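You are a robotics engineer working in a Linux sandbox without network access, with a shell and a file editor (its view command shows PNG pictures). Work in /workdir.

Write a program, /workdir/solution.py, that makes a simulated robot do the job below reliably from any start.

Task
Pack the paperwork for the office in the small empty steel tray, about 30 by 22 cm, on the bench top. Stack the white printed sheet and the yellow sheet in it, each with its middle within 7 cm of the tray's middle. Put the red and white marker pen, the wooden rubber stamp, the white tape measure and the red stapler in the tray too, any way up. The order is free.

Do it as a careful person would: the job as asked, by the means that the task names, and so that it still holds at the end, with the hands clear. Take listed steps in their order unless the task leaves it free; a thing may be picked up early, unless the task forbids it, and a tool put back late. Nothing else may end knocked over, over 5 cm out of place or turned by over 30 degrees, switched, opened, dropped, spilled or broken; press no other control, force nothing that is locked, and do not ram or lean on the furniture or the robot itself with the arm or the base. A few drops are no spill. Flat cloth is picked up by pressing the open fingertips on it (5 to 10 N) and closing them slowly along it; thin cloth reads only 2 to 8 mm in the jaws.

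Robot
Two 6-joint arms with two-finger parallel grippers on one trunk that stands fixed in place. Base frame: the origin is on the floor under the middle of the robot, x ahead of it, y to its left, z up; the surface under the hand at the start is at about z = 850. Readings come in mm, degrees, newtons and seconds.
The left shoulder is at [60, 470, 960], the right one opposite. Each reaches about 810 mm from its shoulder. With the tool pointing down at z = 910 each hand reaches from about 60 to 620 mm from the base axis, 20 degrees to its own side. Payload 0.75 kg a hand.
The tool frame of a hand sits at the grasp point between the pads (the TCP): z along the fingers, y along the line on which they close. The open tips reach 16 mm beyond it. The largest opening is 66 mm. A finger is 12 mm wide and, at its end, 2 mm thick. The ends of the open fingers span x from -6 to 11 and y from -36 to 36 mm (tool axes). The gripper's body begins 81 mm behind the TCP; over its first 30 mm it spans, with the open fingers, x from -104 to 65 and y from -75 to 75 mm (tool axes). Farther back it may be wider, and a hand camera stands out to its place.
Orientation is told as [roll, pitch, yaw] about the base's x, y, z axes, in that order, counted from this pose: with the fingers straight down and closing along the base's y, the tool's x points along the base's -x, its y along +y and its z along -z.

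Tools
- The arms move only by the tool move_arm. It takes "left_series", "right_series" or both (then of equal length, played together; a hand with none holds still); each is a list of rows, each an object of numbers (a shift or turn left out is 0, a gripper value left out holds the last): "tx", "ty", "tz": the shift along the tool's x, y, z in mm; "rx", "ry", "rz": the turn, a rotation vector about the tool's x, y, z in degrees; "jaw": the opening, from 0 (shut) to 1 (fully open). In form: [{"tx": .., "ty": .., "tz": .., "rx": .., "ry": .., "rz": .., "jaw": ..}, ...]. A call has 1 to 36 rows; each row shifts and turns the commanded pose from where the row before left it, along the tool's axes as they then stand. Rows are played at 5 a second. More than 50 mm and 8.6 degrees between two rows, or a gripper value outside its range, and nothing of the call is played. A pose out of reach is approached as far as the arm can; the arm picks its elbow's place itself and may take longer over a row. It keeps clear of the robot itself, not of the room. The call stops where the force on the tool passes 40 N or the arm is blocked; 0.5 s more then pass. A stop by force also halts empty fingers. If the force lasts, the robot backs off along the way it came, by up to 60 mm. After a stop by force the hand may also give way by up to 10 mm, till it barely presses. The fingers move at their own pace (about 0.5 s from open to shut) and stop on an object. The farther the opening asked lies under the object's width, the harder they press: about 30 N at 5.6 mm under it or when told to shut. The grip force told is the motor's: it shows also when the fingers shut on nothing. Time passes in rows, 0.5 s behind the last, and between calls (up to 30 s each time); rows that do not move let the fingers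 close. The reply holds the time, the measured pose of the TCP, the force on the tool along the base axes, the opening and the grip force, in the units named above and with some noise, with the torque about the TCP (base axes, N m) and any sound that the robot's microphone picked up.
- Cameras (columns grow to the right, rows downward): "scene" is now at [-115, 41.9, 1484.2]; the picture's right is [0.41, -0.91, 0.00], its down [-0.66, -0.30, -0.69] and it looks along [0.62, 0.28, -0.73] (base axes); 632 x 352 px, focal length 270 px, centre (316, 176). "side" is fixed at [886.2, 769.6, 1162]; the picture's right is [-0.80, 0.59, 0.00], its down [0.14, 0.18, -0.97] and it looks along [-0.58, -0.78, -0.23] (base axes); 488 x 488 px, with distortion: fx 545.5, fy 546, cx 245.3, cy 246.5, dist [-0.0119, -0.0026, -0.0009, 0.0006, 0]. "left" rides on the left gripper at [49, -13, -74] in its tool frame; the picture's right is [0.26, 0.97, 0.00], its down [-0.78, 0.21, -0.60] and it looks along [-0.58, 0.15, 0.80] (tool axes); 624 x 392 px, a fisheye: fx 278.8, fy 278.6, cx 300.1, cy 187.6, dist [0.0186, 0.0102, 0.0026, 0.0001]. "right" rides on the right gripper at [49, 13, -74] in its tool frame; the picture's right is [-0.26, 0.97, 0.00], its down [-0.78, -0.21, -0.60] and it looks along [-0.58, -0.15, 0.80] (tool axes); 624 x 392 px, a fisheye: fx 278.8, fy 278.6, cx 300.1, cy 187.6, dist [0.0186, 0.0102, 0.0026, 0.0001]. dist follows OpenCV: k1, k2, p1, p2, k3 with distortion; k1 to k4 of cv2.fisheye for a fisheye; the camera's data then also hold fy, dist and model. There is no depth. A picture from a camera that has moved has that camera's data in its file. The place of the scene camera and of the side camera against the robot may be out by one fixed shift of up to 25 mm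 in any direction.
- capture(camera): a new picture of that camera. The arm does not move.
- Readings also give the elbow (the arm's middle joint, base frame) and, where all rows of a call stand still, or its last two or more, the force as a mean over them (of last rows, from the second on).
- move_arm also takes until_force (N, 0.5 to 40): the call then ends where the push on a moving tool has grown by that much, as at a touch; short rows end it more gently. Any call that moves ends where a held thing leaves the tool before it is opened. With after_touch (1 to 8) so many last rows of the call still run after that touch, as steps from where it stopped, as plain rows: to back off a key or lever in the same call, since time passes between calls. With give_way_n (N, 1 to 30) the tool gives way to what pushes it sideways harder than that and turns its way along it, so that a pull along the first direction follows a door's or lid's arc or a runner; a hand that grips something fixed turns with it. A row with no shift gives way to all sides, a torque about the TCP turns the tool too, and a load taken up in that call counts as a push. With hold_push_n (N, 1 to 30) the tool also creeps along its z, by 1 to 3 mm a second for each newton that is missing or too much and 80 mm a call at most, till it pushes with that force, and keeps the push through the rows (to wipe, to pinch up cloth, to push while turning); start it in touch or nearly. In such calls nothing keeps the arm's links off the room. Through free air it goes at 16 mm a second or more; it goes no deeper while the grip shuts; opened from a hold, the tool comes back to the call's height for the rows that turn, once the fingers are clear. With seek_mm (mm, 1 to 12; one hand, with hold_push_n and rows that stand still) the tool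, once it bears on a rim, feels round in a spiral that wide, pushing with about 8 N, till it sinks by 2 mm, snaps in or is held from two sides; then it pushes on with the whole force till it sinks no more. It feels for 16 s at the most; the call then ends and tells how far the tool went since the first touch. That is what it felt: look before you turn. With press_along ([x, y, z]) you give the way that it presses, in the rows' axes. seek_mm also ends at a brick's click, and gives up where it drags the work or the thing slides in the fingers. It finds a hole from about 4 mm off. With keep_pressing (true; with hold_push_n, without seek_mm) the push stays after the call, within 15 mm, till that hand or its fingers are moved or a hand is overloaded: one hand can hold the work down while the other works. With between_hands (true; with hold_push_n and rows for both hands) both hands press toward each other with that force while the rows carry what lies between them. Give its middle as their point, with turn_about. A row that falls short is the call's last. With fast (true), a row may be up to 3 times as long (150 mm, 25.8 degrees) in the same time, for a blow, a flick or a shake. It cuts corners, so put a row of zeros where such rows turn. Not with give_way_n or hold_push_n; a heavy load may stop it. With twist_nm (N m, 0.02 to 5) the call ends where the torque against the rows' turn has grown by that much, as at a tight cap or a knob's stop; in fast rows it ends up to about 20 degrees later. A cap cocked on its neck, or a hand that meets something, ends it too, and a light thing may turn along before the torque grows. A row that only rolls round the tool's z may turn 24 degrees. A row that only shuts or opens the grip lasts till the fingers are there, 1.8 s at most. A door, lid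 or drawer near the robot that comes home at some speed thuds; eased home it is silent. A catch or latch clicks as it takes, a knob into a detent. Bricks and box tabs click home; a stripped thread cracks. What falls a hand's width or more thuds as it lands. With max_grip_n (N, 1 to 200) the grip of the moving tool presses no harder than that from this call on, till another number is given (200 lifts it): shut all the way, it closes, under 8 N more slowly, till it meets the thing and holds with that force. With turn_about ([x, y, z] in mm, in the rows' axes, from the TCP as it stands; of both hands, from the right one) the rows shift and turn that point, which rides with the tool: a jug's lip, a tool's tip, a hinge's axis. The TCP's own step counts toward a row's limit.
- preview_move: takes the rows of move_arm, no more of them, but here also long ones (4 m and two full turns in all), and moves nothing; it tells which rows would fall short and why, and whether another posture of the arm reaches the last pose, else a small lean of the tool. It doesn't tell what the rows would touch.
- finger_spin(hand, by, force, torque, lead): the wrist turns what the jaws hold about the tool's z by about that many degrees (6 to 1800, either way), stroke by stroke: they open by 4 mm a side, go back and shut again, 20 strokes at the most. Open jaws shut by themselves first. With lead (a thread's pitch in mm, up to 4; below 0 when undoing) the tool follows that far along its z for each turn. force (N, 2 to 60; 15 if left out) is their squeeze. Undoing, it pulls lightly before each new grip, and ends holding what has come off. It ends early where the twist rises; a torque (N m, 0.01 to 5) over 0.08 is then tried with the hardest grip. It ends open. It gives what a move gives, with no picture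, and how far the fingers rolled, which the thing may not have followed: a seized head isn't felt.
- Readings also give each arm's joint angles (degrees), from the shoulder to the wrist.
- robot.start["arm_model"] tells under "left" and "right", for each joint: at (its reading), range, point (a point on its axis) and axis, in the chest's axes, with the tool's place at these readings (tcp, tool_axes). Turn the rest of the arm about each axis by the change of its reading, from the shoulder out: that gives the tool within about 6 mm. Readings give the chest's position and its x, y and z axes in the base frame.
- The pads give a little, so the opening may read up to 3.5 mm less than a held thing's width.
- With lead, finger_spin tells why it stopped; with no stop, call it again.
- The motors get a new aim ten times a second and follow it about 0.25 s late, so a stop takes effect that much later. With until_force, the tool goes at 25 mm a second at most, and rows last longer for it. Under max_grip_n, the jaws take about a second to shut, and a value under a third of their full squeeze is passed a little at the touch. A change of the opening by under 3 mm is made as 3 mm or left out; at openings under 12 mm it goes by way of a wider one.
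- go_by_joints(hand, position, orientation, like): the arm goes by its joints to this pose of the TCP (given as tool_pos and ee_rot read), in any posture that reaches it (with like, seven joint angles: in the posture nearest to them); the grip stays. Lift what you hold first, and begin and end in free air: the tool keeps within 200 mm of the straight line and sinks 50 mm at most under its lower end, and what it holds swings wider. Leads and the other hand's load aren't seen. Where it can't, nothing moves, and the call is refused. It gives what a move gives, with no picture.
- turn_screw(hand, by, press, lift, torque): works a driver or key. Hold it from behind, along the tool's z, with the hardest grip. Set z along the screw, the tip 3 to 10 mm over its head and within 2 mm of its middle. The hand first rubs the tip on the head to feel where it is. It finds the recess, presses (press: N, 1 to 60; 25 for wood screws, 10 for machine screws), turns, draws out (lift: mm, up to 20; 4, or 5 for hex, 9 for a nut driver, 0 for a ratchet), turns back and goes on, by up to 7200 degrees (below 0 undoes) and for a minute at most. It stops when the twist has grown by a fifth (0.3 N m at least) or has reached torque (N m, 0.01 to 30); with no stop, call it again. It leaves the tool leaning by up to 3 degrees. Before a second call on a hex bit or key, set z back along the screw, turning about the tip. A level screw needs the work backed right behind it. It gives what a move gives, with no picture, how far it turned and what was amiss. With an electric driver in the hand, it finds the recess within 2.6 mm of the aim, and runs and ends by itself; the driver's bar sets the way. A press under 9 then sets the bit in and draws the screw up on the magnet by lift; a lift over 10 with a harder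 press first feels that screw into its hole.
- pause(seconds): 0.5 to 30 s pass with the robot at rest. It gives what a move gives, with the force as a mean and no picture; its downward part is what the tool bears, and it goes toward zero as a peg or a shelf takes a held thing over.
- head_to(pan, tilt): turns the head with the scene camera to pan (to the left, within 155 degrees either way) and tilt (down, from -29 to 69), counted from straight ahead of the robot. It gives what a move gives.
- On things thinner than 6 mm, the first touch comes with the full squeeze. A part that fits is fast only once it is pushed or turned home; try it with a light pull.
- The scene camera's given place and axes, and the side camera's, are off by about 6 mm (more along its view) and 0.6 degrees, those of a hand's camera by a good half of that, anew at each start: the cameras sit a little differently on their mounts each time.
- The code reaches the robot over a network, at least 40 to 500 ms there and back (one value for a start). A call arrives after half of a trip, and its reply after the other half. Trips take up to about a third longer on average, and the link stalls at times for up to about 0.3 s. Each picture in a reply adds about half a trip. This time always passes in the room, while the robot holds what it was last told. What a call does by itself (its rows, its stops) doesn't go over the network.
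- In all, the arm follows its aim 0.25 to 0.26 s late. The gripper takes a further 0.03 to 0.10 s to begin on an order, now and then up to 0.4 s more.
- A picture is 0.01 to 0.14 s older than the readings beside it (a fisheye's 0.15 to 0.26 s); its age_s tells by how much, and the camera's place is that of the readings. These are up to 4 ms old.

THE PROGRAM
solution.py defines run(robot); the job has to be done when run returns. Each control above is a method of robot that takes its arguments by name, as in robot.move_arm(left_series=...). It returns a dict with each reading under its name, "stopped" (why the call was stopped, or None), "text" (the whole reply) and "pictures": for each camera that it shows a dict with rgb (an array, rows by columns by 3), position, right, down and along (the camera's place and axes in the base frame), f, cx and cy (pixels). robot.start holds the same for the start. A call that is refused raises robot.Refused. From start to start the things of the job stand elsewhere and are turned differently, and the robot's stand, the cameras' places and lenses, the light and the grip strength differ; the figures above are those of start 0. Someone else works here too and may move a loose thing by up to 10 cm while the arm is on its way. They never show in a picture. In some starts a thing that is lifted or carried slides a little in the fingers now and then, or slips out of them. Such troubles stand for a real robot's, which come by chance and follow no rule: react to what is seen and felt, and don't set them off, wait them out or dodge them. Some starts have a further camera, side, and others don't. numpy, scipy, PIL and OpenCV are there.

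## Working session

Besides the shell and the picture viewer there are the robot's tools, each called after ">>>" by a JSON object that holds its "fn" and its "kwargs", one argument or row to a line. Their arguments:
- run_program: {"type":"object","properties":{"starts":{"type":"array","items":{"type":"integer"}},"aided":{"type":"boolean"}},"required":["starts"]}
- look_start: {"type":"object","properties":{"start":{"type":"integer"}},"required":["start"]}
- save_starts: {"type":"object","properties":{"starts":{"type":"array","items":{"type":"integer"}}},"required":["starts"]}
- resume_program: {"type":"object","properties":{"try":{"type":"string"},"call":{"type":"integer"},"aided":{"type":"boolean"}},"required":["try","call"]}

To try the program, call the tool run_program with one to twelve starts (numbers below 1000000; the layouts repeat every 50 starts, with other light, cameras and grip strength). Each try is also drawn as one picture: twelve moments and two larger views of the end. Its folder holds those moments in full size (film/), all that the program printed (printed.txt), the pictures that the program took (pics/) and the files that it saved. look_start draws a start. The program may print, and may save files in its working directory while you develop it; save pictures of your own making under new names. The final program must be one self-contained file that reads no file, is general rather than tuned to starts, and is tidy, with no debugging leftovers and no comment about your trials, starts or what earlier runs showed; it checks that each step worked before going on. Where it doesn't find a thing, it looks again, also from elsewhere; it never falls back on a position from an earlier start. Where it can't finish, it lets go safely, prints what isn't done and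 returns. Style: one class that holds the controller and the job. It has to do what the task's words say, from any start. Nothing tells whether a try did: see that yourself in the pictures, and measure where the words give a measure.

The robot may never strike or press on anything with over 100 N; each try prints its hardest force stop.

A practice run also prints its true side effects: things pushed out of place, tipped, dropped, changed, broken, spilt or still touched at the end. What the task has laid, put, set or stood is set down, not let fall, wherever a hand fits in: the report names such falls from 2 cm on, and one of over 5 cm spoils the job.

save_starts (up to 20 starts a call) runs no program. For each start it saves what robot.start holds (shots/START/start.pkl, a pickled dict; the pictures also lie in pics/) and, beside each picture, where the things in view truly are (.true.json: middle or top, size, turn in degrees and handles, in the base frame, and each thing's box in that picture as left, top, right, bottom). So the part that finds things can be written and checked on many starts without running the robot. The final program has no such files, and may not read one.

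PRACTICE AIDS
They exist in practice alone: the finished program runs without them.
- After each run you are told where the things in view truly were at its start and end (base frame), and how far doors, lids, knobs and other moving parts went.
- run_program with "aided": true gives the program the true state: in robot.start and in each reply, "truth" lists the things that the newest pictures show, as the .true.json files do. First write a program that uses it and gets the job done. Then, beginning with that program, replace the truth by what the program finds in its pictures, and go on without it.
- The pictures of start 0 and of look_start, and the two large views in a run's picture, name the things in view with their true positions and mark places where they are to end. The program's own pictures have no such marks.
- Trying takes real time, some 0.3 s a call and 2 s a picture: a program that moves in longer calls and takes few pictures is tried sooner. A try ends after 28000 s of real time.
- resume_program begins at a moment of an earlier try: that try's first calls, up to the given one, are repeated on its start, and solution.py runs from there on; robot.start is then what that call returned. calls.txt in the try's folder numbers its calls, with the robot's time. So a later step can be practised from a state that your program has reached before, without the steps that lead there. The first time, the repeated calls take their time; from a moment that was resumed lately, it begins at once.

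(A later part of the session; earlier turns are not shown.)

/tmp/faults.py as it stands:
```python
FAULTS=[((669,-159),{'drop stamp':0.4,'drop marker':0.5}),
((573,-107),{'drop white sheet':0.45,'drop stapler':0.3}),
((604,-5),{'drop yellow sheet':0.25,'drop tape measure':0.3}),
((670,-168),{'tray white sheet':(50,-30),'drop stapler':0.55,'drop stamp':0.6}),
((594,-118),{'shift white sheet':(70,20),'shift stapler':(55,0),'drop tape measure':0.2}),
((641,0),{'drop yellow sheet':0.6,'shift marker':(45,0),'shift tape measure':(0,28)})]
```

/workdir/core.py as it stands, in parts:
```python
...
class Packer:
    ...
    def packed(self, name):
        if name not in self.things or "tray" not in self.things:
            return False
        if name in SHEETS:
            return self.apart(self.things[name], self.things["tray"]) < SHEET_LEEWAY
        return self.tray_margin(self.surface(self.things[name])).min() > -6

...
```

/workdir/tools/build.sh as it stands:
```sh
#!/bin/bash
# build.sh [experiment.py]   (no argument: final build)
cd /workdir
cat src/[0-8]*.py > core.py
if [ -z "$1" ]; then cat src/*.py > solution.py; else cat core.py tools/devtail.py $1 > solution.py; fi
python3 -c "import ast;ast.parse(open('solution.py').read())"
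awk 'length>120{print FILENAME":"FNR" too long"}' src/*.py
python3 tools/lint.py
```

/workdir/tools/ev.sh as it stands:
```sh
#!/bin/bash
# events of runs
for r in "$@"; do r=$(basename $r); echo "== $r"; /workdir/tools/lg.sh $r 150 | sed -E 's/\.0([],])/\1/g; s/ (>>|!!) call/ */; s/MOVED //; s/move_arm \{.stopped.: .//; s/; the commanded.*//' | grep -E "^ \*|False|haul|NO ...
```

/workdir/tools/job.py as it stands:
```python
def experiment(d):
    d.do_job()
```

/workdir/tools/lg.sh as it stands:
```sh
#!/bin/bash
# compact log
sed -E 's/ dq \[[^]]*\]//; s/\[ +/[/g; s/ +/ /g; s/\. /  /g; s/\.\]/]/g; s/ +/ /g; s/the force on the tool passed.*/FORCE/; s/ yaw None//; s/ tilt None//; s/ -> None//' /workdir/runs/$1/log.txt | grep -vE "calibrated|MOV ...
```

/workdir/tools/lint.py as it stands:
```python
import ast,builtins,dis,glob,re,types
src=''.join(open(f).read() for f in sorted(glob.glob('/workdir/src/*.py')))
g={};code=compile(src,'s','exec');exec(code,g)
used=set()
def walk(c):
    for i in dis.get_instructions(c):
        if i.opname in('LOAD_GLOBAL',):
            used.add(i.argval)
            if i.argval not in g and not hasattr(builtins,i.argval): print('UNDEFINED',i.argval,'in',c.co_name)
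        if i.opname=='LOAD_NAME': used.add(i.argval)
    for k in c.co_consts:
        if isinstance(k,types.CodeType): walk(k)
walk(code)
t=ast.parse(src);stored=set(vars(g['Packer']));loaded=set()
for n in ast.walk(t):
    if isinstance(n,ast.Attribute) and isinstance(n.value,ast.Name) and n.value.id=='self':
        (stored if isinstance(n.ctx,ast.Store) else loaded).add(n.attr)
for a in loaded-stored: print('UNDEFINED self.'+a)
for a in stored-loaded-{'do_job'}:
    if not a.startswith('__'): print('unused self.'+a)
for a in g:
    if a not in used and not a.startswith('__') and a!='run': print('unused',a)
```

```bash
cd /workdir; for s in 16; do echo == $s; tools/lg.sh 015_start$s 150 | sed -n 20,75p; done
```

```text
== 16
[86 182s v31] PLAN yellow sheet left [0 0 0] 0.0 True [440 148] 267 2s
[88 188s v32] confirm yellow sheet True [410 390] yaw 97 att 0 score 0.88 | truth d [0 0] z 850.0 open 1.0 top 851.0 shift [0 0] [0 0]
[91 194s v32] down True left at [415.1 387.3 866.6] err [2.7 -3 -0.4] [0.1 0 -0.9] F [5.5, -2.3, 10.1] w 35.7 0.4
[94 205s v32] held True left at [414.6 389.1 867.2] err [2.4 -1.3 0.5] [0 0.2 -0.4] F [-2.6, 0.2, -8.1] w 1.5 23.7
[95 208s v32] lifted True left at [398.4 401.3 1025.6] err [0 0 0] [0 0 0] F [-1.3, -0.6, -9.3] w 1.5 24.2
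[97 213s v32] FAULT dropped False left at [417.4 330.7 1024.5] err [-1.5 -2.6 1.8] [0.6 -0.5 0.5] F [-1.8, -0.5, -1.7] w 0.0 19.2
[97 213s v32] delivered False left at [417.4 330.7 1024.5] err [-1.5 -2.6 1.8] [0.6 -0.5 0.5] F [-1.8, -0.5, -1.7] w 0.0 19.2
[106 235s v35] spot yellow sheet True [422 370] yaw 87 att 0 score 0.78 | truth d [1 9] z 852.0 open 0.93 top 866.0
[106 235s v35] PLAN yellow sheet left [0 0 0] 0.0 True [440 148] 277 1s
[108 242s v36] confirm yellow sheet True [424 370] yaw 89 att 0 score 0.78 | truth d [2 9] z 852.0 open 0.93 top 866.0 shift [1.5 0 ] [0 0]
[111 248s v36] down True left at [428.9 367.4 866.8] err [2.9 -2.5 -0.2] [-0.2 -0.3 -0.7] F [10.4, -5.0, 14.8] w 35.8 0.0
 >> call 112 MOVED delivery note [420.0, 362.0, 851.0] -> [421.0, 366.0, 866.0]
[114 255s v36] held True left at [428.3 368.1 868.2] err [2.5 -1.9 1.4] [-0.5 -0.2 -0.5] F [0.3, -2.3, -7.0] w 1.7 23.7
[115 259s v36] lifted True left at [411.1 381.1 1026.3] err [0 0 0] [0 0 0] F [-0.9, 0.0, -10.1] w 1.7 24.0
[117 264s v37] check tray False [440 148] yaw 0 att 0 score 0.19 | truth d [0 -2] z 872.0 yaw 0.0 tilt 0 shift [0 0] [-26 -2]
 >> call 119 MOVED cube test sheet [437.0, 162.0, 856.0] -> [424.0, 170.0, 863.0]
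[120 270s v38] down True left at [442.2 143.7 871.1] err [2 -1.8 1.1] [-0.2 -0.2 0.2] F [16.9, -14.5, 2.0] w 1.6 24.3
[126 280s v39] tint print 0.48 1.0
[126 280s v39] spot yellow sheet True [439 125] yaw 21 att 0 score 0.00 | truth d [-3 -25] z 872.0 open 0.72 top 913.0
[126 280s v39] PLAN tape measure left [-5 0 0] 0.03 True [510 176] 336 2s
[128 287s v40] confirm tape measure True [616 379] yaw 222 att 0 score 0.66 | truth d [-0 0] z 883.0 yaw -139.0 tilt 1 shift [-1.5 0 ] [-2 0]
[131 292s v40] down True left at [621.5 377.4 895.9] err [3.3 -2.8 -2.3] [0.2 -0.6 -0.3] F [-27.7, 5.2, -2.7] w 66.0 0.0
[134 295s v41] held True left at [623 378.4 896 ] err [4.8 -1.8 -2.2] [-0 -0.8 -0.6] F [-28.1, 5.4, -0.9] w 31.7 23.3
[135 298s v41] lifted True left at [595.4 389 955.2] err [0 0 0] [0 0 0] F [26.5, -5.1, -1.0] w 31.7 23.8
[137 302s v41] FAULT dropped False left at [578.7 328.4 971.3] err [-0.5 -1 6.3] [0.8 -0.9 0 ] F [14.0, -4.0, -1.6] w 0.0 17.6
[137 302s v41] delivered False left at [578.7 328.4 971.3] err [-0.5 -1 6.3] [0.8 -0.9 0 ] F [14.0, -4.0, -1.6] w 0.0 17.6
[148 325s v44] spot tape measure True [547 375] yaw 212 att 90 score 0.69 | truth d [-1 2] z 866.0 yaw -148.0 tilt 90
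[148 325s v44] NOPLAN tape measure
[148 325s v44] PLAN marker right [-25 0 0] 0.69 True [370 106] 384 2s
[151 342s v45] confirm marker True [513 -328] yaw 19 att 0 score 0.81 | truth d [-1 0] z 859.0 yaw 21.0 tilt 0 shift [0 1.5] [-2 0]
[154 347s v45] down True right at [512.6 -325.3 871 ] err [-0.5 2.2 0.1] [-0 0.1 -0.1] F [3.0, 0.8, 6.5] w 47.0 0.0
[157 350s v46] held True right at [512.3 -324.7 870.1] err [-0.9 2.7 -0.7] [-0.1 0.2 0.1] F [-2.8, -1.1, 4.6] w 15.7 24.0
[158 353s v46] lifted True right at [514.7 -330.6 972 ] err [0 0 0] [0 0 0] F [0.4, 0.8, -9.5] w 15.7 23.8
[162 362s v47] down True right at [368 107.4 875.5] err [-1.9 0.9 1.6] [0.1 0.1 0.4] F [1.7, 6.6, 5.6] w 15.7 23.7
[166 368s v48] confirm marker True [376 103] yaw 45 att 0 score 0.69 | truth d [2 1] z 862.0 yaw 45.0 tilt 54 shift [6 -3] [6 -4]
[166 368s v48] PLAN stapler right [-40 24 0] 7.64 True [384 176] 397 3s
[170 379s v49] confirm stapler True [599 -7] yaw 173 att 0 score 0.77 | truth d [-5 -2] z 866.0 yaw 172.0 tilt 0 shift [-3 0] [-4 0]
[173 384s v49] down True right at [593.6 -7.6 894.1] err [1.1 0.7 -1.2] [-0.1 -0.1 0.2] F [-19.7, -22.7, 1.2] w 62.7 0.1
[176 388s v50] held True right at [591.8 -5 894.6] err [-0.7 3.4 -0.7] [-0.1 -0.1 0.3] F [0.8, 1.1, 4.6] w 33.5 23.4
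[177 391s v50] lifted True right at [588.4 -40.9 933.2] err [0 0 0] [0 0 0] F [14.6, 14.8, -7.5] w 33.3 23.1
[179 394s v51] check tray False [438 151] yaw 358 att 0 score 0.17 | truth d [-2 1] z 872.0 yaw 0.0 tilt 0 shift [-1.5 3 ] [-2 2]
 >> call 181 MOVED cube test sheet [427.0, 176.0, 858.0] -> [433.0, 179.0, 864.0]
 >> call 181 MOVED delivery note [440.0, 156.0, 870.0] -> [438.0, 165.0, 875.0]
 >> call 181 MOVED marker pen [374.0, 102.0, 862.0] -> [381.0, 107.0, 862.0] yaw 45.0 -> 45.0 tilt 53
[182 400s v52] down True right at [381.1 171.7 901.4] err [1.3 0.4 3.1] [0.3 -0.2 0.1] F [-8.9, -24.0, 1.3] w 33.3 23.0
[186 404s v53] check tray False [446 152] yaw 0 att 0 score 0.29 | truth d [6 2] z 872.0 yaw 0.0 tilt 0 shift [6 4.5] [8 4]
[187 404s v54] confirm stapler True [392 179] yaw 210 att 0 score 0.81 | truth d [-0 0] z 872.0 yaw -152.0 tilt 2 shift [7.5 3 ] [8 4]
[187 404s v54] PLAN stamp right [-35 0 0] 1.36 True [454 92] 388 2s
[189 412s v55] confirm stamp True [404 -277] yaw 58 att 0 score 0.85 | truth d [-1 -2] z 889.0 yaw 61.0 tilt 0 shift [0 0] [0 0]
[192 416s v55] down True right at [402.7 -275.8 916 ] err [-0.6 1.6 0.5] [0.5 -0.1 0.3] F [2.7, 1.0, 7.3] w 61.0 0.0
[195 420s v56] held True right at [400.9 -276.4 913.2] err [-2.3 1 -2.3] [-0.1 0.2 0.2] F [-3.6, -3.8, 1.3] w 29.0 23.7
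[196 422s v56] lifted True right at [404.1 -278.9 982.9] err [0 0 0] [0 0 0] F [0.2, 1.5, -10.0] w 29.0 23.5
 >> call 198 MOVED delivery note [438.0, 164.0, 875.0] -> [429.0, 163.0, 872.0]
[200 430s v57] down True right at [454.9 90.7 919.5] err [1.7 -0.5 1 ] [-0.2 0 0.1] F [5.3, 6.2, 7.8] w 29.0 24.0
[204 436s v58] confirm stamp False [470 96] yaw 90 att 0 score 0.63 | truth d [9 3] z 894.0 yaw 83.0 tilt 2 shift [16.5 4.5] [18 6]
[213 457s v61] spot stamp True [463 93] yaw 83 att 0 score 0.75 | truth d [2 0] z 894.0 yaw 83.0 tilt 2
```

```bash
cd /workdir && tools/lg.sh 015_start19 150 | sed -n 20,42p; echo; tools/lg.sh 015_start18 150 | grep -E "tape|FAULT|centre"
```

```text
[85 174s v31] PLAN yellow sheet left [0 0 0] 0.0 True [392 196] 271 2s
[87 180s v32] confirm yellow sheet True [366 435] yaw 97 att 0 score 0.87 | truth d [6 -5] z 850.0 open 1.0 top 851.0 shift [0 0] [-2 0]
[90 186s v32] down True left at [368.2 433.6 867.1] err [-0.2 -1.7 0.1] [0 0.1 -0.2] F [3.7, -1.1, 8.0] w 35.9 0.1
[93 196s v32] held True left at [369.8 434.2 868.5] err [1.6 -1.1 1.7] [0 -0.2 -0.4] F [-3.0, 0.3, -9.3] w 1.6 28.1
[94 200s v32] lifted True left at [366.4 438.6 1025.6] err [0 0 0] [0 0 0] F [-1.9, -0.4, -9.9] w 1.6 27.7
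[96 205s v32] FAULT dropped False left at [383.7 292.7 1022.7] err [1.2 -1.1 -1.1] [0.3 -0.3 -0.2] F [-13.8, 8.3, -7.8] w 0.0 21.4
[96 205s v32] delivered False left at [383.7 292.7 1022.7] err [1.2 -1.1 -1.1] [0.3 -0.3 -0.2] F [-13.8, 8.3, -7.8] w 0.0 21.4
[105 226s v35] tint print 0.55 1.0
[105 226s v35] spot yellow sheet True [420 330] yaw 150 att 0 score 0.00 | truth d [21 -10] z 882.0 open 0.88 top 910.0
[105 226s v35] PLAN yellow sheet left [15 0 0] 2.49 True [392 196] 382 2s
[107 231s v36] confirm yellow sheet False [418 340] yaw 152 att 0 score 0.39 | truth d [20 0] z 882.0 open 0.88 top 910.0 shift [-1.5 10.5] [-2 14]
[113 243s v39] tint print 0.48 0.6
[113 243s v39] spot yellow sheet True [390 210] yaw 176 att 0 score 0.00 | truth d [-9 -130] z 882.0 open 0.88 top 910.0
[113 243s v39] PLAN tape measure left [0 0 0] 2.15 True [462 237] 355 2s
[115 254s v40] confirm tape measure True [592 264] yaw 62 att 0 score 0.72 | truth d [4 -6] z 883.0 yaw 64.0 tilt 1 shift [0 1.5] [0 2]
[115 254s v40] FAULT shift False
[117 257s v40] down False left at [572.1 274 932.8] err [3.7 -5.1 12.8] [-1 -1.8 -0.8] F [22.4, -10.4, 11.1] w 65.9 0.2
[117 257s v40] held False left at [572.1 274 932.8] err [3.7 -5.1 12.8] [-1 -1.8 -0.8] F [22.4, -10.4, 11.1] w 65.9 0.2
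[126 273s v43] spot tape measure True [591 262] yaw 63 att 0 score 0.58 | truth d [3 -7] z 883.0 yaw 64.0 tilt 1
[126 273s v43] PLAN tape measure left [15 0 0] 2.32 True [462 223] 341 2s
[128 283s v44] confirm tape measure True [592 262] yaw 63 att 0 score 0.61 | truth d [4 -7] z 883.0 yaw 64.0 tilt 1 shift [1.5 0 ] [0 0]
[131 287s v44] down True left at [592 257.4 911.7] err [1.4 -1.4 3.6] [0.4 -0.4 -0.1] F [17.6, -9.0, 5.3] w 65.9 0.1
[134 291s v45] held True left at [590.2 257.5 905.8] err [-0.4 -1.3 -2.4] [0.4 0.1 -0.1] F [-15.4, 9.1, 0.0] w 31.6 27.1

[0 0s v-1] faults {'shift white sheet': (70, 20), 'shift stapler': (55, 0), 'drop tape measure': 0.2}
[63 88s v28] spot tape measure True [591 215] yaw 107 att 0 score 0.61 | truth d [2 3] z 883.0 yaw 106.0 tilt 1
[66 128s v29] FAULT shift False
[102 216s v34] PLAN tape measure left [-15 0 0] 1.77 True [461 194] -1 2s
[104 221s v35] confirm tape measure True [591 215] yaw 107 att 0 score 0.66 | truth d [2 3] z 883.0 yaw 106.0 tilt 1 shift [0 0] [0 0]
[113 234s v36] FAULT dropped False left at [563.1 220.9 977.1] err [-0.8 1.6 1.4] [-0.1 -0.3 0.3] F [3.1, -0.3, -5.6] w 0.0 22.5
[124 257s v39] spot tape measure True [691 262] yaw 289 att 90 score 0.53 | truth d [-3 5] z 866.0 yaw -71.0 tilt 90
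[124 257s v39] NOPLAN tape measure
[147 312s v44] FAULT shift False
[153 320s v45] off centre 60 False
[172 356s v50] off centre 20 True
[273 519s v88] spot tape measure True [691 262] yaw 290 att 90 score 0.59 | truth d [-3 5] z 866.0 yaw -71.0 tilt 90
[273 519s v88] NOPLAN tape measure
```

```bash
cd /workdir && tools/build.sh tools/job.py
```

```text
(no output)
```

>>> {"fn": "run_program", "kwargs": {
  "starts": [20,21,22,23,24,25],
  "aided": true
}}

```text
start 20: the program ran to its end; ended at 447 s after 185 calls; force stops 1, the hardest at 40 N; side effects: none; picture: runs/016_start20/film.png
truly, at the start (base frame, mm): cube test sheet middle [360.0, -90.0, 850.0], its own corners [[443.0, 8.0, 850.0], [295.0, 21.0, 850.0], [277.0, -188.0, 850.0], [425.0, -201.0, 850.0]], 100% lying open; sample tray middle [390.0, 150.0, 872.0], turned 0.0 degrees; delivery note middle [360.0, 390.0, 850.0], its own corners [[421.0, 503.0, 850.0], [274.0, 485.0, 850.0], [299.0, 277.0, 850.0], [446.0, 295.0, 850.0]], 100% lying open; marker pen middle [437.0, -290.0, 859.0], turned 16.0 degrees; rubber stamp middle [330.0, -278.0, 889.0], turned -102.0 degrees; stapler middle [522.0, -74.0, 866.0], turned -111.0 degrees; tape measure middle [580.0, 322.0, 883.0], turned 96.0 degrees; stapler arm middle [521.0, -75.0, 891.0], turned to -0.0 degrees (shut 0.0, open 9.0); rebound hammer plunger middle [650.0, 267.0, 875.0], slid to -0.0 (shut 0.0, open 60.0); mould oil pot middle [680.0, 130.0, 872.0], turned -90.0 degrees
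truly, at the end (base frame, mm): cube test sheet middle [403.0, 161.0, 856.0], its own corners [[322.0, 256.0, 863.0], [285.0, 113.0, 854.0], [491.0, 69.0, 854.0], [516.0, 215.0, 855.0]], 100% lying open; sample tray middle [390.0, 150.0, 872.0], turned 0.0 degrees; delivery note middle [405.0, 150.0, 857.0], its own corners [[509.0, 80.0, 854.0], [501.0, 228.0, 855.0], [305.0, 223.0, 859.0], [305.0, 75.0, 855.0]], 99% lying open; marker pen middle [294.0, 136.0, 862.0], turned -90.0 degrees; rubber stamp middle [423.0, 93.0, 896.0], turned -67.0 degrees; stapler middle [347.0, 137.0, 871.0], turned -91.0 degrees; tape measure middle [460.0, 173.0, 888.0], turned 75.0 degrees; probe thermometer middle [290.0, -670.0, 860.0], turned -90.0 degrees; mould of fresh concrete middle [590.0, -550.0, 906.0], turned -90.0 degrees; cover meter middle [400.0, -731.0, 893.0], turned -90.0 degrees; mould of fresh concrete middle [590.0, -720.0, 906.0], turned -90.0 degrees; duster middle [365.0, 815.0, 863.0], its own corners [[427.0, 887.0, 852.0], [437.0, 812.0, 856.0], [282.0, 773.0, 851.0], [316.0, 868.0, 851.0]], 36% lying open; rebound hammer middle [650.0, 420.0, 877.0], turned -90.0 degrees; bench scale tare button middle [694.0, -410.0, 914.0], slid to -0.0 (shut 0.0, open 2.0); stapler arm middle [346.0, 135.0, 896.0], turned to -0.0 degrees (shut 0.0, open 9.0); concrete cube middle [350.0, -900.0, 900.0], turned -90.0 degrees
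truly, parts that move: stapler arm turns from 0 (shut) to 9 (open) degrees: -0 at the start, -0 to -0 on the way, -0 at the end; rebound hammer plunger slides from 0 (shut) to 60 (open) mm: -0 at the start, -0 to -0 on the way, -0 at the end; bench scale tare button slides from 0 (shut) to 2 (open) mm: -0 at the start, -0 to -0 on the way, -0 at the end; ultrasonic pulse tester sliding probe slides from 0 (shut) to 46 (open) mm: 0 at the start, 0 to 0 on the way, 0 at the end; ultrasonic pulse tester power switch turns from 0 (shut) to 60 (open) degrees: 0 at the start, 0 to 0 on the way, 0 at the end; ultrasonic pulse tester pulse button slides from 0 (shut) to 4 (open) mm: -0 at the start, -0 to -0 on the way, -0 at the end; cube height gauge jaw slides from 0 (shut) to 80 (open) mm: 0.3 at the start, 0.3 to 0.3 on the way, 0.3 at the end; tag printer lid turns from 0 (shut) to 85 (open) degrees: -0 at the start, -0 to -0 on the way, -0 at the end
Everything is in the tray.

start 21: the program ran to its end; ended at 392 s after 182 calls; force stops 0; side effects: none; picture: runs/016_start21/film.png
truly, at the start (base frame, mm): cube test sheet middle [410.0, -40.0, 850.0], its own corners [[493.0, 58.0, 850.0], [345.0, 71.0, 850.0], [327.0, -138.0, 850.0], [475.0, -151.0, 850.0]], 100% lying open; sample tray middle [443.0, 192.0, 872.0], turned -1.0 degrees; delivery note middle [410.0, 440.0, 850.0], its own corners [[471.0, 553.0, 850.0], [324.0, 535.0, 850.0], [349.0, 327.0, 850.0], [496.0, 345.0, 850.0]], 100% lying open; marker pen middle [418.0, -287.0, 859.0], turned -22.0 degrees; rubber stamp middle [318.0, -204.0, 889.0], turned 110.0 degrees; stapler middle [625.0, -99.0, 866.0], turned 1.0 degrees; tape measure middle [637.0, 187.0,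 883.0], turned 84.0 degrees; stapler arm middle [626.0, -99.0, 891.0], turned to -0.0 degrees (shut 0.0, open 9.0)
truly, at the end (base frame, mm): cube test sheet middle [465.0, 192.0, 856.0], its own corners [[382.0, 276.0, 854.0], [364.0, 129.0, 854.0], [550.0, 109.0, 854.0], [565.0, 256.0, 854.0]], 91% lying open; sample tray middle [443.0, 192.0, 872.0], turned -1.0 degrees; delivery note middle [431.0, 194.0, 860.0], its own corners [[520.0, 124.0, 854.0], [512.0, 272.0, 854.0], [339.0, 264.0, 855.0], [343.0, 117.0, 854.0]], 85% lying open; marker pen middle [336.0, 165.0, 862.0], turned -87.0 degrees; rubber stamp middle [527.0, 131.0, 893.0], turned 179.0 degrees; stapler middle [397.0, 179.0, 872.0], turned 74.0 degrees; tape measure middle [516.0, 221.0, 888.0], turned 88.0 degrees; probe thermometer middle [340.0, -620.0, 860.0], turned -90.0 degrees; cover meter middle [450.0, -681.0, 893.0], turned -90.0 degrees; mould of fresh concrete middle [640.0, -500.0, 906.0], turned -90.0 degrees; mould of fresh concrete middle [640.0, -670.0, 906.0], turned -90.0 degrees; stapler arm middle [395.0, 181.0, 897.0], turned to -0.0 degrees (shut 0.0, open 9.0); concrete cube middle [400.0, -850.0, 900.0], turned -90.0 degrees; duster middle [415.0, 865.0, 863.0], its own corners [[477.0, 937.0, 852.0], [488.0, 862.0, 856.0], [332.0, 823.0, 851.0], [366.0, 918.0, 851.0]], 36% lying open; rebound hammer middle [700.0, 470.0, 877.0], turned -90.0 degrees
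truly, parts that move: stapler arm turns from 0 (shut) to 9 (open) degrees: -0 at the start, -0 to -0 on the way, -0 at the end; rebound hammer plunger slides from 0 (shut) to 60 (open) mm: -0 at the start, -0 to -0 on the way, -0 at the end; ultrasonic pulse tester sliding probe slides from 0 (shut) to 46 (open) mm: 0 at the start, 0 to 0 on the way, 0 at the end; ultrasonic pulse tester power switch turns from 0 (shut) to 60 (open) degrees: 0 at the start, 0 to 0 on the way, 0 at the end; ultrasonic pulse tester pulse button slides from 0 (shut) to 4 (open) mm: -0 at the start, -0 to -0 on the way, -0 at the end; cube height gauge jaw slides from 0 (shut) to 80 (open) mm: 0.3 at the start, 0.3 to 0.3 on the way, 0.3 at the end; bench scale tare button slides from 0 (shut) to 2 (open) mm: -0 at the start, -0 to -0 on the way, -0 at the end; tag printer print button slides from 0 (shut) to 4 (open) mm: -0 at the start, -0 to -0 on the way, -0 at the end
Everything is in the tray.

start 22: the program ran to its end; ended at 423 s after 188 calls; force stops 1, the hardest at 40 N; side effects: none; picture: runs/016_start22/film.png
truly, at the start (base frame, mm): cube test sheet middle [360.0, -90.0, 850.0], its own corners [[443.0, 8.0, 850.0], [295.0, 21.0, 850.0], [277.0, -188.0, 850.0], [425.0, -201.0, 850.0]], 100% lying open; sample tray middle [426.0, 140.0, 872.0], turned -177.0 degrees; delivery note middle [360.0, 390.0, 850.0], its own corners [[421.0, 503.0, 850.0], [274.0, 485.0, 850.0], [299.0, 277.0, 850.0], [446.0, 295.0, 850.0]], 100% lying open; marker pen middle [527.0, -319.0, 859.0], turned 160.0 degrees; rubber stamp middle [255.0, -293.0, 889.0], turned 75.0 degrees; stapler middle [526.0, -188.0, 866.0], turned 125.0 degrees; tape measure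 middle [707.0, 266.0, 883.0], turned 90.0 degrees; stapler arm middle [525.0, -187.0, 891.0], turned to -0.0 degrees (shut 0.0, open 9.0); rebound hammer plunger middle [650.0, 267.0, 875.0], slid to -0.0 (shut 0.0, open 60.0); mould oil pot middle [680.0, 130.0, 872.0], turned -90.0 degrees; rebound hammer middle [650.0, 420.0, 877.0], turned -90.0 degrees
truly, at the end (base frame, mm): cube test sheet middle [463.0, 144.0, 857.0], its own corners [[384.0, 244.0, 857.0], [343.0, 102.0, 854.0], [541.0, 43.0, 856.0], [571.0, 182.0, 884.0]], 100% lying open; sample tray middle [426.0, 140.0, 872.0], turned -177.0 degrees; delivery note middle [447.0, 142.0, 858.0], its own corners [[551.0, 80.0, 860.0], [529.0, 226.0, 855.0], [350.0, 209.0, 855.0], [357.0, 61.0, 855.0]], 92% lying open; marker pen middle [376.0, 119.0, 863.0], turned -142.0 degrees; rubber stamp middle [445.0, 73.0, 897.0], turned 110.0 degrees; stapler middle [357.0, 153.0, 870.0], turned -133.0 degrees; tape measure middle [498.0, 186.0, 888.0], turned 110.0 degrees; probe thermometer middle [290.0, -670.0, 860.0], turned -90.0 degrees; mould of fresh concrete middle [590.0, -550.0, 906.0], turned -90.0 degrees; cover meter middle [400.0, -731.0, 893.0], turned -90.0 degrees; duster middle [365.0, 815.0, 863.0], its own corners [[427.0, 887.0, 852.0], [437.0, 812.0, 856.0], [282.0, 773.0, 851.0], [316.0, 868.0, 851.0]], 36% lying open; rebound hammer middle [650.0, 420.0, 877.0], turned -90.0 degrees; mould of fresh concrete middle [590.0, -720.0, 906.0], turned -90.0 degrees; bench scale tare button middle [694.0, -410.0, 914.0], slid to -0.0 (shut 0.0, open 2.0); stapler arm middle [356.0, 152.0, 895.0], turned to -0.0 degrees (shut 0.0, open 9.0); rebound hammer plunger middle [650.0, 267.0, 875.0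], slid to -0.0 (shut 0.0, open 60.0)
truly, parts that move: stapler arm turns from 0 (shut) to 9 (open) degrees: -0 at the start, -0 to -0 on the way, -0 at the end; rebound hammer plunger slides from 0 (shut) to 60 (open) mm: -0 at the start, -0 to -0 on the way, -0 at the end; bench scale tare button slides from 0 (shut) to 2 (open) mm: -0 at the start, -0 to -0 on the way, -0 at the end; ultrasonic pulse tester sliding probe slides from 0 (shut) to 46 (open) mm: 0 at the start, 0 to 0 on the way, 0 at the end; ultrasonic pulse tester power switch turns from 0 (shut) to 60 (open) degrees: 0 at the start, 0 to 0 on the way, 0 at the end; ultrasonic pulse tester pulse button slides from 0 (shut) to 4 (open) mm: -0 at the start, -0 to -0 on the way, -0 at the end; cube height gauge jaw slides from 0 (shut) to 80 (open) mm: 0.3 at the start, 0.3 to 0.3 on the way, 0.3 at the end; tag printer lid turns from 0 (shut) to 85 (open) degrees: -0 at the start, -0 to -0 on the way, -0 at the end
Everything is in the tray.

start 23: the program ran to its end; ended at 452 s after 189 calls; force stops 0; side effects: none; picture: runs/016_start23/film.png
truly, at the start (base frame, mm): cube test sheet middle [410.0, -40.0, 850.0], its own corners [[493.0, 58.0, 850.0], [345.0, 71.0, 850.0], [327.0, -138.0, 850.0], [475.0, -151.0, 850.0]], 100% lying open; sample tray middle [440.0, 200.0, 872.0], turned 0.0 degrees; delivery note middle [410.0, 440.0, 850.0], its own corners [[471.0, 553.0, 850.0], [324.0, 535.0, 850.0], [349.0, 327.0, 850.0], [496.0, 345.0, 850.0]], 100% lying open; marker pen middle [533.0, -318.0, 859.0], turned 171.0 degrees; rubber stamp middle [356.0, -308.0, 889.0], turned -13.0 degrees; stapler middle [547.0, -2.0, 866.0], turned -111.0 degrees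; tape measure middle [596.0, 422.0, 883.0], turned 131.0 degrees; stapler arm middle [547.0, -3.0, 891.0], turned to -0.0 degrees (shut 0.0, open 9.0); rebound hammer plunger middle [700.0, 317.0, 875.0], slid to -0.0 (shut 0.0, open 60.0)
truly, at the end (base frame, mm): cube test sheet middle [486.0, 200.0, 857.0], its own corners [[394.0, 288.0, 854.0], [374.0, 141.0, 854.0], [575.0, 110.0, 864.0], [587.0, 252.0, 891.0]], 99% lying open; sample tray middle [440.0, 200.0, 872.0], turned 0.0 degrees; delivery note middle [461.0, 200.0, 857.0], its own corners [[568.0, 134.0, 861.0], [555.0, 281.0, 861.0], [355.0, 267.0, 855.0], [364.0, 119.0, 854.0]], 99% lying open; marker pen middle [363.0, 207.0, 862.0], turned -118.0 degrees; rubber stamp middle [451.0, 130.0, 896.0], turned 10.0 degrees; stapler middle [416.0, 177.0, 872.0], turned -137.0 degrees; tape measure middle [513.0, 230.0, 888.0], turned 105.0 degrees; probe thermometer middle [340.0, -620.0, 860.0], turned -90.0 degrees; cover meter middle [450.0, -681.0, 893.0], turned -90.0 degrees; mould of fresh concrete middle [640.0, -500.0, 906.0], turned -90.0 degrees; mould of fresh concrete middle [640.0, -670.0, 906.0], turned -90.0 degrees; stapler arm middle [415.0, 176.0, 897.0], turned to -0.0 degrees (shut 0.0, open 9.0); concrete cube middle [400.0, -850.0, 900.0], turned -90.0 degrees; rebound hammer middle [700.0, 470.0, 877.0], turned -90.0 degrees; duster middle [415.0, 865.0, 863.0], its own corners [[477.0, 937.0, 852.0], [488.0, 862.0, 856.0], [332.0, 823.0, 851.0], [366.0, 918.0, 851.0]], 36% lying open
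truly, parts that move: stapler arm turns from 0 (shut) to 9 (open) degrees: -0 at the start, -0 to -0 on the way, -0 at the end; rebound hammer plunger slides from 0 (shut) to 60 (open) mm: -0 at the start, -0 to -0 on the way, -0 at the end; ultrasonic pulse tester sliding probe slides from 0 (shut) to 46 (open) mm: 0 at the start, 0 to 0 on the way, 0 at the end; ultrasonic pulse tester power switch turns from 0 (shut) to 60 (open) degrees: 0 at the start, 0 to 0 on the way, 0 at the end; ultrasonic pulse tester pulse button slides from 0 (shut) to 4 (open) mm: -0 at the start, -0 to -0 on the way, -0 at the end; cube height gauge jaw slides from 0 (shut) to 80 (open) mm: 0.3 at the start, 0.3 to 0.3 on the way, 0.3 at the end; bench scale tare button slides from 0 (shut) to 2 (open) mm: -0 at the start, -0 to -0 on the way, -0 at the end; tag printer print button slides from 0 (shut) to 4 (open) mm: -0 at the start, -0 to -0 on the way, -0 at the end
Everything is in the tray.

start 24: the program ran to its end; ended at 572 s after 252 calls; force stops 0; side effects: stapler was let fall 3 cm into its place; picture: runs/016_start24/film.png
truly, at the start (base frame, mm): cube test sheet middle [360.0, -90.0, 850.0], its own corners [[443.0, 8.0, 850.0], [295.0, 21.0, 850.0], [277.0, -188.0, 850.0], [425.0, -201.0, 850.0]], 100% lying open; sample tray middle [390.0, 150.0, 872.0], turned 0.0 degrees; delivery note middle [360.0, 390.0, 850.0], its own corners [[421.0, 503.0, 850.0], [274.0, 485.0, 850.0], [299.0, 277.0, 850.0], [446.0, 295.0, 850.0]], 100% lying open; marker pen middle [510.0, -243.0, 859.0], turned -1.0 degrees; rubber stamp middle [298.0, -292.0, 889.0], turned 136.0 degrees; stapler middle [546.0, -59.0, 866.0], turned 135.0 degrees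; tape measure middle [542.0, 353.0, 883.0], turned -124.0 degrees; stapler arm middle [545.0, -58.0, 891.0], turned to -0.0 degrees (shut 0.0, open 9.0); rebound hammer plunger middle [650.0, 268.0, 875.0], slid to -0.0 (shut 0.0, open 60.0); mould oil pot middle [680.0, 130.0, 872.0], turned -90.0 degrees
truly, at the end (base frame, mm): cube test sheet middle [369.0, 163.0, 857.0], its own corners [[283.0, 246.0, 870.0], [263.0, 101.0, 854.0], [462.0, 81.0, 854.0], [471.0, 229.0, 854.0]], 95% lying open; sample tray middle [392.0, 148.0, 872.0], turned 0.0 degrees; delivery note middle [391.0, 159.0, 863.0], its own corners [[489.0, 92.0, 854.0], [475.0, 239.0, 855.0], [299.0, 232.0, 868.0], [299.0, 86.0, 856.0]], 88% lying open; marker pen middle [313.0, 114.0, 865.0], turned 53.0 degrees; rubber stamp middle [293.0, 162.0, 894.0], turned 174.0 degrees; stapler middle [445.0, 94.0, 872.0], turned -162.0 degrees; tape measure middle [469.0, 180.0, 888.0], turned -153.0 degrees; probe thermometer middle [290.0, -670.0, 860.0], turned -90.0 degrees; mould of fresh concrete middle [590.0, -550.0, 906.0], turned -90.0 degrees; cover meter middle [400.0, -731.0, 893.0], turned -90.0 degrees; duster middle [365.0, 815.0, 863.0], its own corners [[426.0, 887.0, 852.0], [437.0, 812.0, 856.0], [282.0, 773.0, 851.0], [316.0, 868.0, 851.0]], 36% lying open; rebound hammer middle [650.0, 420.0, 877.0], turned -90.0 degrees; mould of fresh concrete middle [590.0, -720.0, 906.0], turned -90.0 degrees; bench scale tare button middle [694.0, -410.0, 914.0], slid to -0.0 (shut 0.0, open 2.0); concrete cube middle [350.0, -900.0, 900.0], turned -90.0 degrees; rebound hammer plunger middle [650.0, 268.0, 875.0], slid to -0.0 (shut 0.0, open 60.0)
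truly, parts that move: stapler arm turns from 0 (shut) to 9 (open) degrees: -0 at the start, -0 to 5 on the way, -0 at the end; rebound hammer plunger slides from 0 (shut) to 60 (open) mm: -0 at the start, -0 to -0 on the way, -0 at the end; ultrasonic pulse tester sliding probe slides from 0 (shut) to 46 (open) mm: 0 at the start, 0 to 0 on the way, 0 at the end; ultrasonic pulse tester pulse button slides from 0 (shut) to 4 (open) mm: -0 at the start, -0 to -0 on the way, -0 at the end; bench scale tare button slides from 0 (shut) to 2 (open) mm: -0 at the start, -0 to -0 on the way, -0 at the end; ultrasonic pulse tester power switch turns from 0 (shut) to 60 (open) degrees: 0 at the start, 0 to 0 on the way, 0 at the end; cube height gauge jaw slides from 0 (shut) to 80 (open) mm: 0.3 at the start, 0.3 to 0.3 on the way, 0.3 at the end; tag printer lid turns from 0 (shut) to 85 (open) degrees: -0 at the start, -0 to -0 on the way, -0 at the end
Everything is in the tray.

start 25: the program ran to its end; ended at 437 s after 212 calls; force stops 0; side effects: none; picture: runs/016_start25/film.png
truly, at the start (base frame, mm): cube test sheet middle [360.0, -190.0, 850.0], its own corners [[443.0, -92.0, 850.0], [295.0, -79.0, 850.0], [277.0, -288.0, 850.0], [425.0, -301.0, 850.0]], 100% lying open; sample tray middle [390.0, 50.0, 872.0], turned 0.0 degrees; delivery note middle [360.0, 290.0, 850.0], its own corners [[421.0, 403.0, 850.0], [274.0, 385.0, 850.0], [299.0, 177.0, 850.0], [446.0, 195.0, 850.0]], 100% lying open; marker pen middle [582.0, -364.0, 859.0], turned 89.0 degrees; rubber stamp middle [299.0, -437.0, 889.0], turned -83.0 degrees; stapler middle [593.0, -143.0, 866.0], turned 51.0 degrees; tape measure middle [546.0, 228.0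, 883.0], turned -5.0 degrees; rebound hammer plunger middle [650.0, 167.0, 875.0], slid to -0.0 (shut 0.0, open 60.0); stapler arm middle [594.0, -142.0, 891.0], turned to -0.0 degrees (shut 0.0, open 9.0); mould oil pot middle [680.0, 30.0, 872.0], turned -90.0 degrees; rebound hammer middle [650.0, 320.0, 877.0], turned -90.0 degrees
truly, at the end (base frame, mm): cube test sheet middle [423.0, 52.0, 855.0], its own corners [[320.0, 129.0, 854.0], [316.0, -19.0, 854.0], [523.0, -26.0, 854.0], [530.0, 122.0, 854.0]], 100% lying open; sample tray middle [390.0, 50.0, 872.0], turned 0.0 degrees; delivery note middle [411.0, 52.0, 856.0], its own corners [[516.0, -11.0, 854.0], [500.0, 136.0, 855.0], [305.0, 114.0, 854.0], [323.0, -32.0, 855.0]], 95% lying open; marker pen middle [319.0, 38.0, 863.0], turned 134.0 degrees; rubber stamp middle [475.0, 9.0, 896.0], turned -53.0 degrees; stapler middle [399.0, 41.0, 872.0], turned 104.0 degrees; tape measure middle [460.0, 92.0, 888.0], turned -15.0 degrees; duster middle [365.0, 715.0, 863.0], its own corners [[427.0, 787.0, 852.0], [437.0, 712.0, 856.0], [282.0, 673.0, 851.0], [316.0, 768.0, 851.0]], 36% lying open; probe thermometer middle [290.0, -770.0, 860.0], turned -90.0 degrees; mould of fresh concrete middle [590.0, -650.0, 906.0], turned -90.0 degrees; bench scale tare button middle [694.0, -510.0, 914.0], slid to -0.0 (shut 0.0, open 2.0); cover meter middle [400.0, -831.0, 893.0], turned -90.0 degrees; rebound hammer middle [650.0, 320.0, 877.0], turned -90.0 degrees; mould of fresh concrete middle [590.0, -820.0, 906.0], turned -90.0 degrees
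truly, parts that move: rebound hammer plunger slides from 0 (shut) to 60 (open) mm: -0 at the start, -0 to -0 on the way, -0 at the end; stapler arm turns from 0 (shut) to 9 (open) degrees: -0 at the start, -0 to -0 on the way, -0 at the end; ultrasonic pulse tester sliding probe slides from 0 (shut) to 46 (open) mm: 0 at the start, 0 to 0 on the way, 0 at the end; bench scale tare button slides from 0 (shut) to 2 (open) mm: -0 at the start, -0 to -0 on the way, -0 at the end; ultrasonic pulse tester pulse button slides from 0 (shut) to 4 (open) mm: -0 at the start, -0 to -0 on the way, -0 at the end; reference stone chest basalt drawer slides from 0 (shut) to 270 (open) mm: 0 at the start, 0 to 0 on the way, 0 at the end; ultrasonic pulse tester power switch turns from 0 (shut) to 60 (open) degrees: 0 at the start, 0 to 0 on the way, 0 at the end; cube height gauge jaw slides from 0 (shut) to 80 (open) mm: 0.3 at the start, 0.3 to 0.3 on the way, 0.3 at the end
Everything is in the tray.
```

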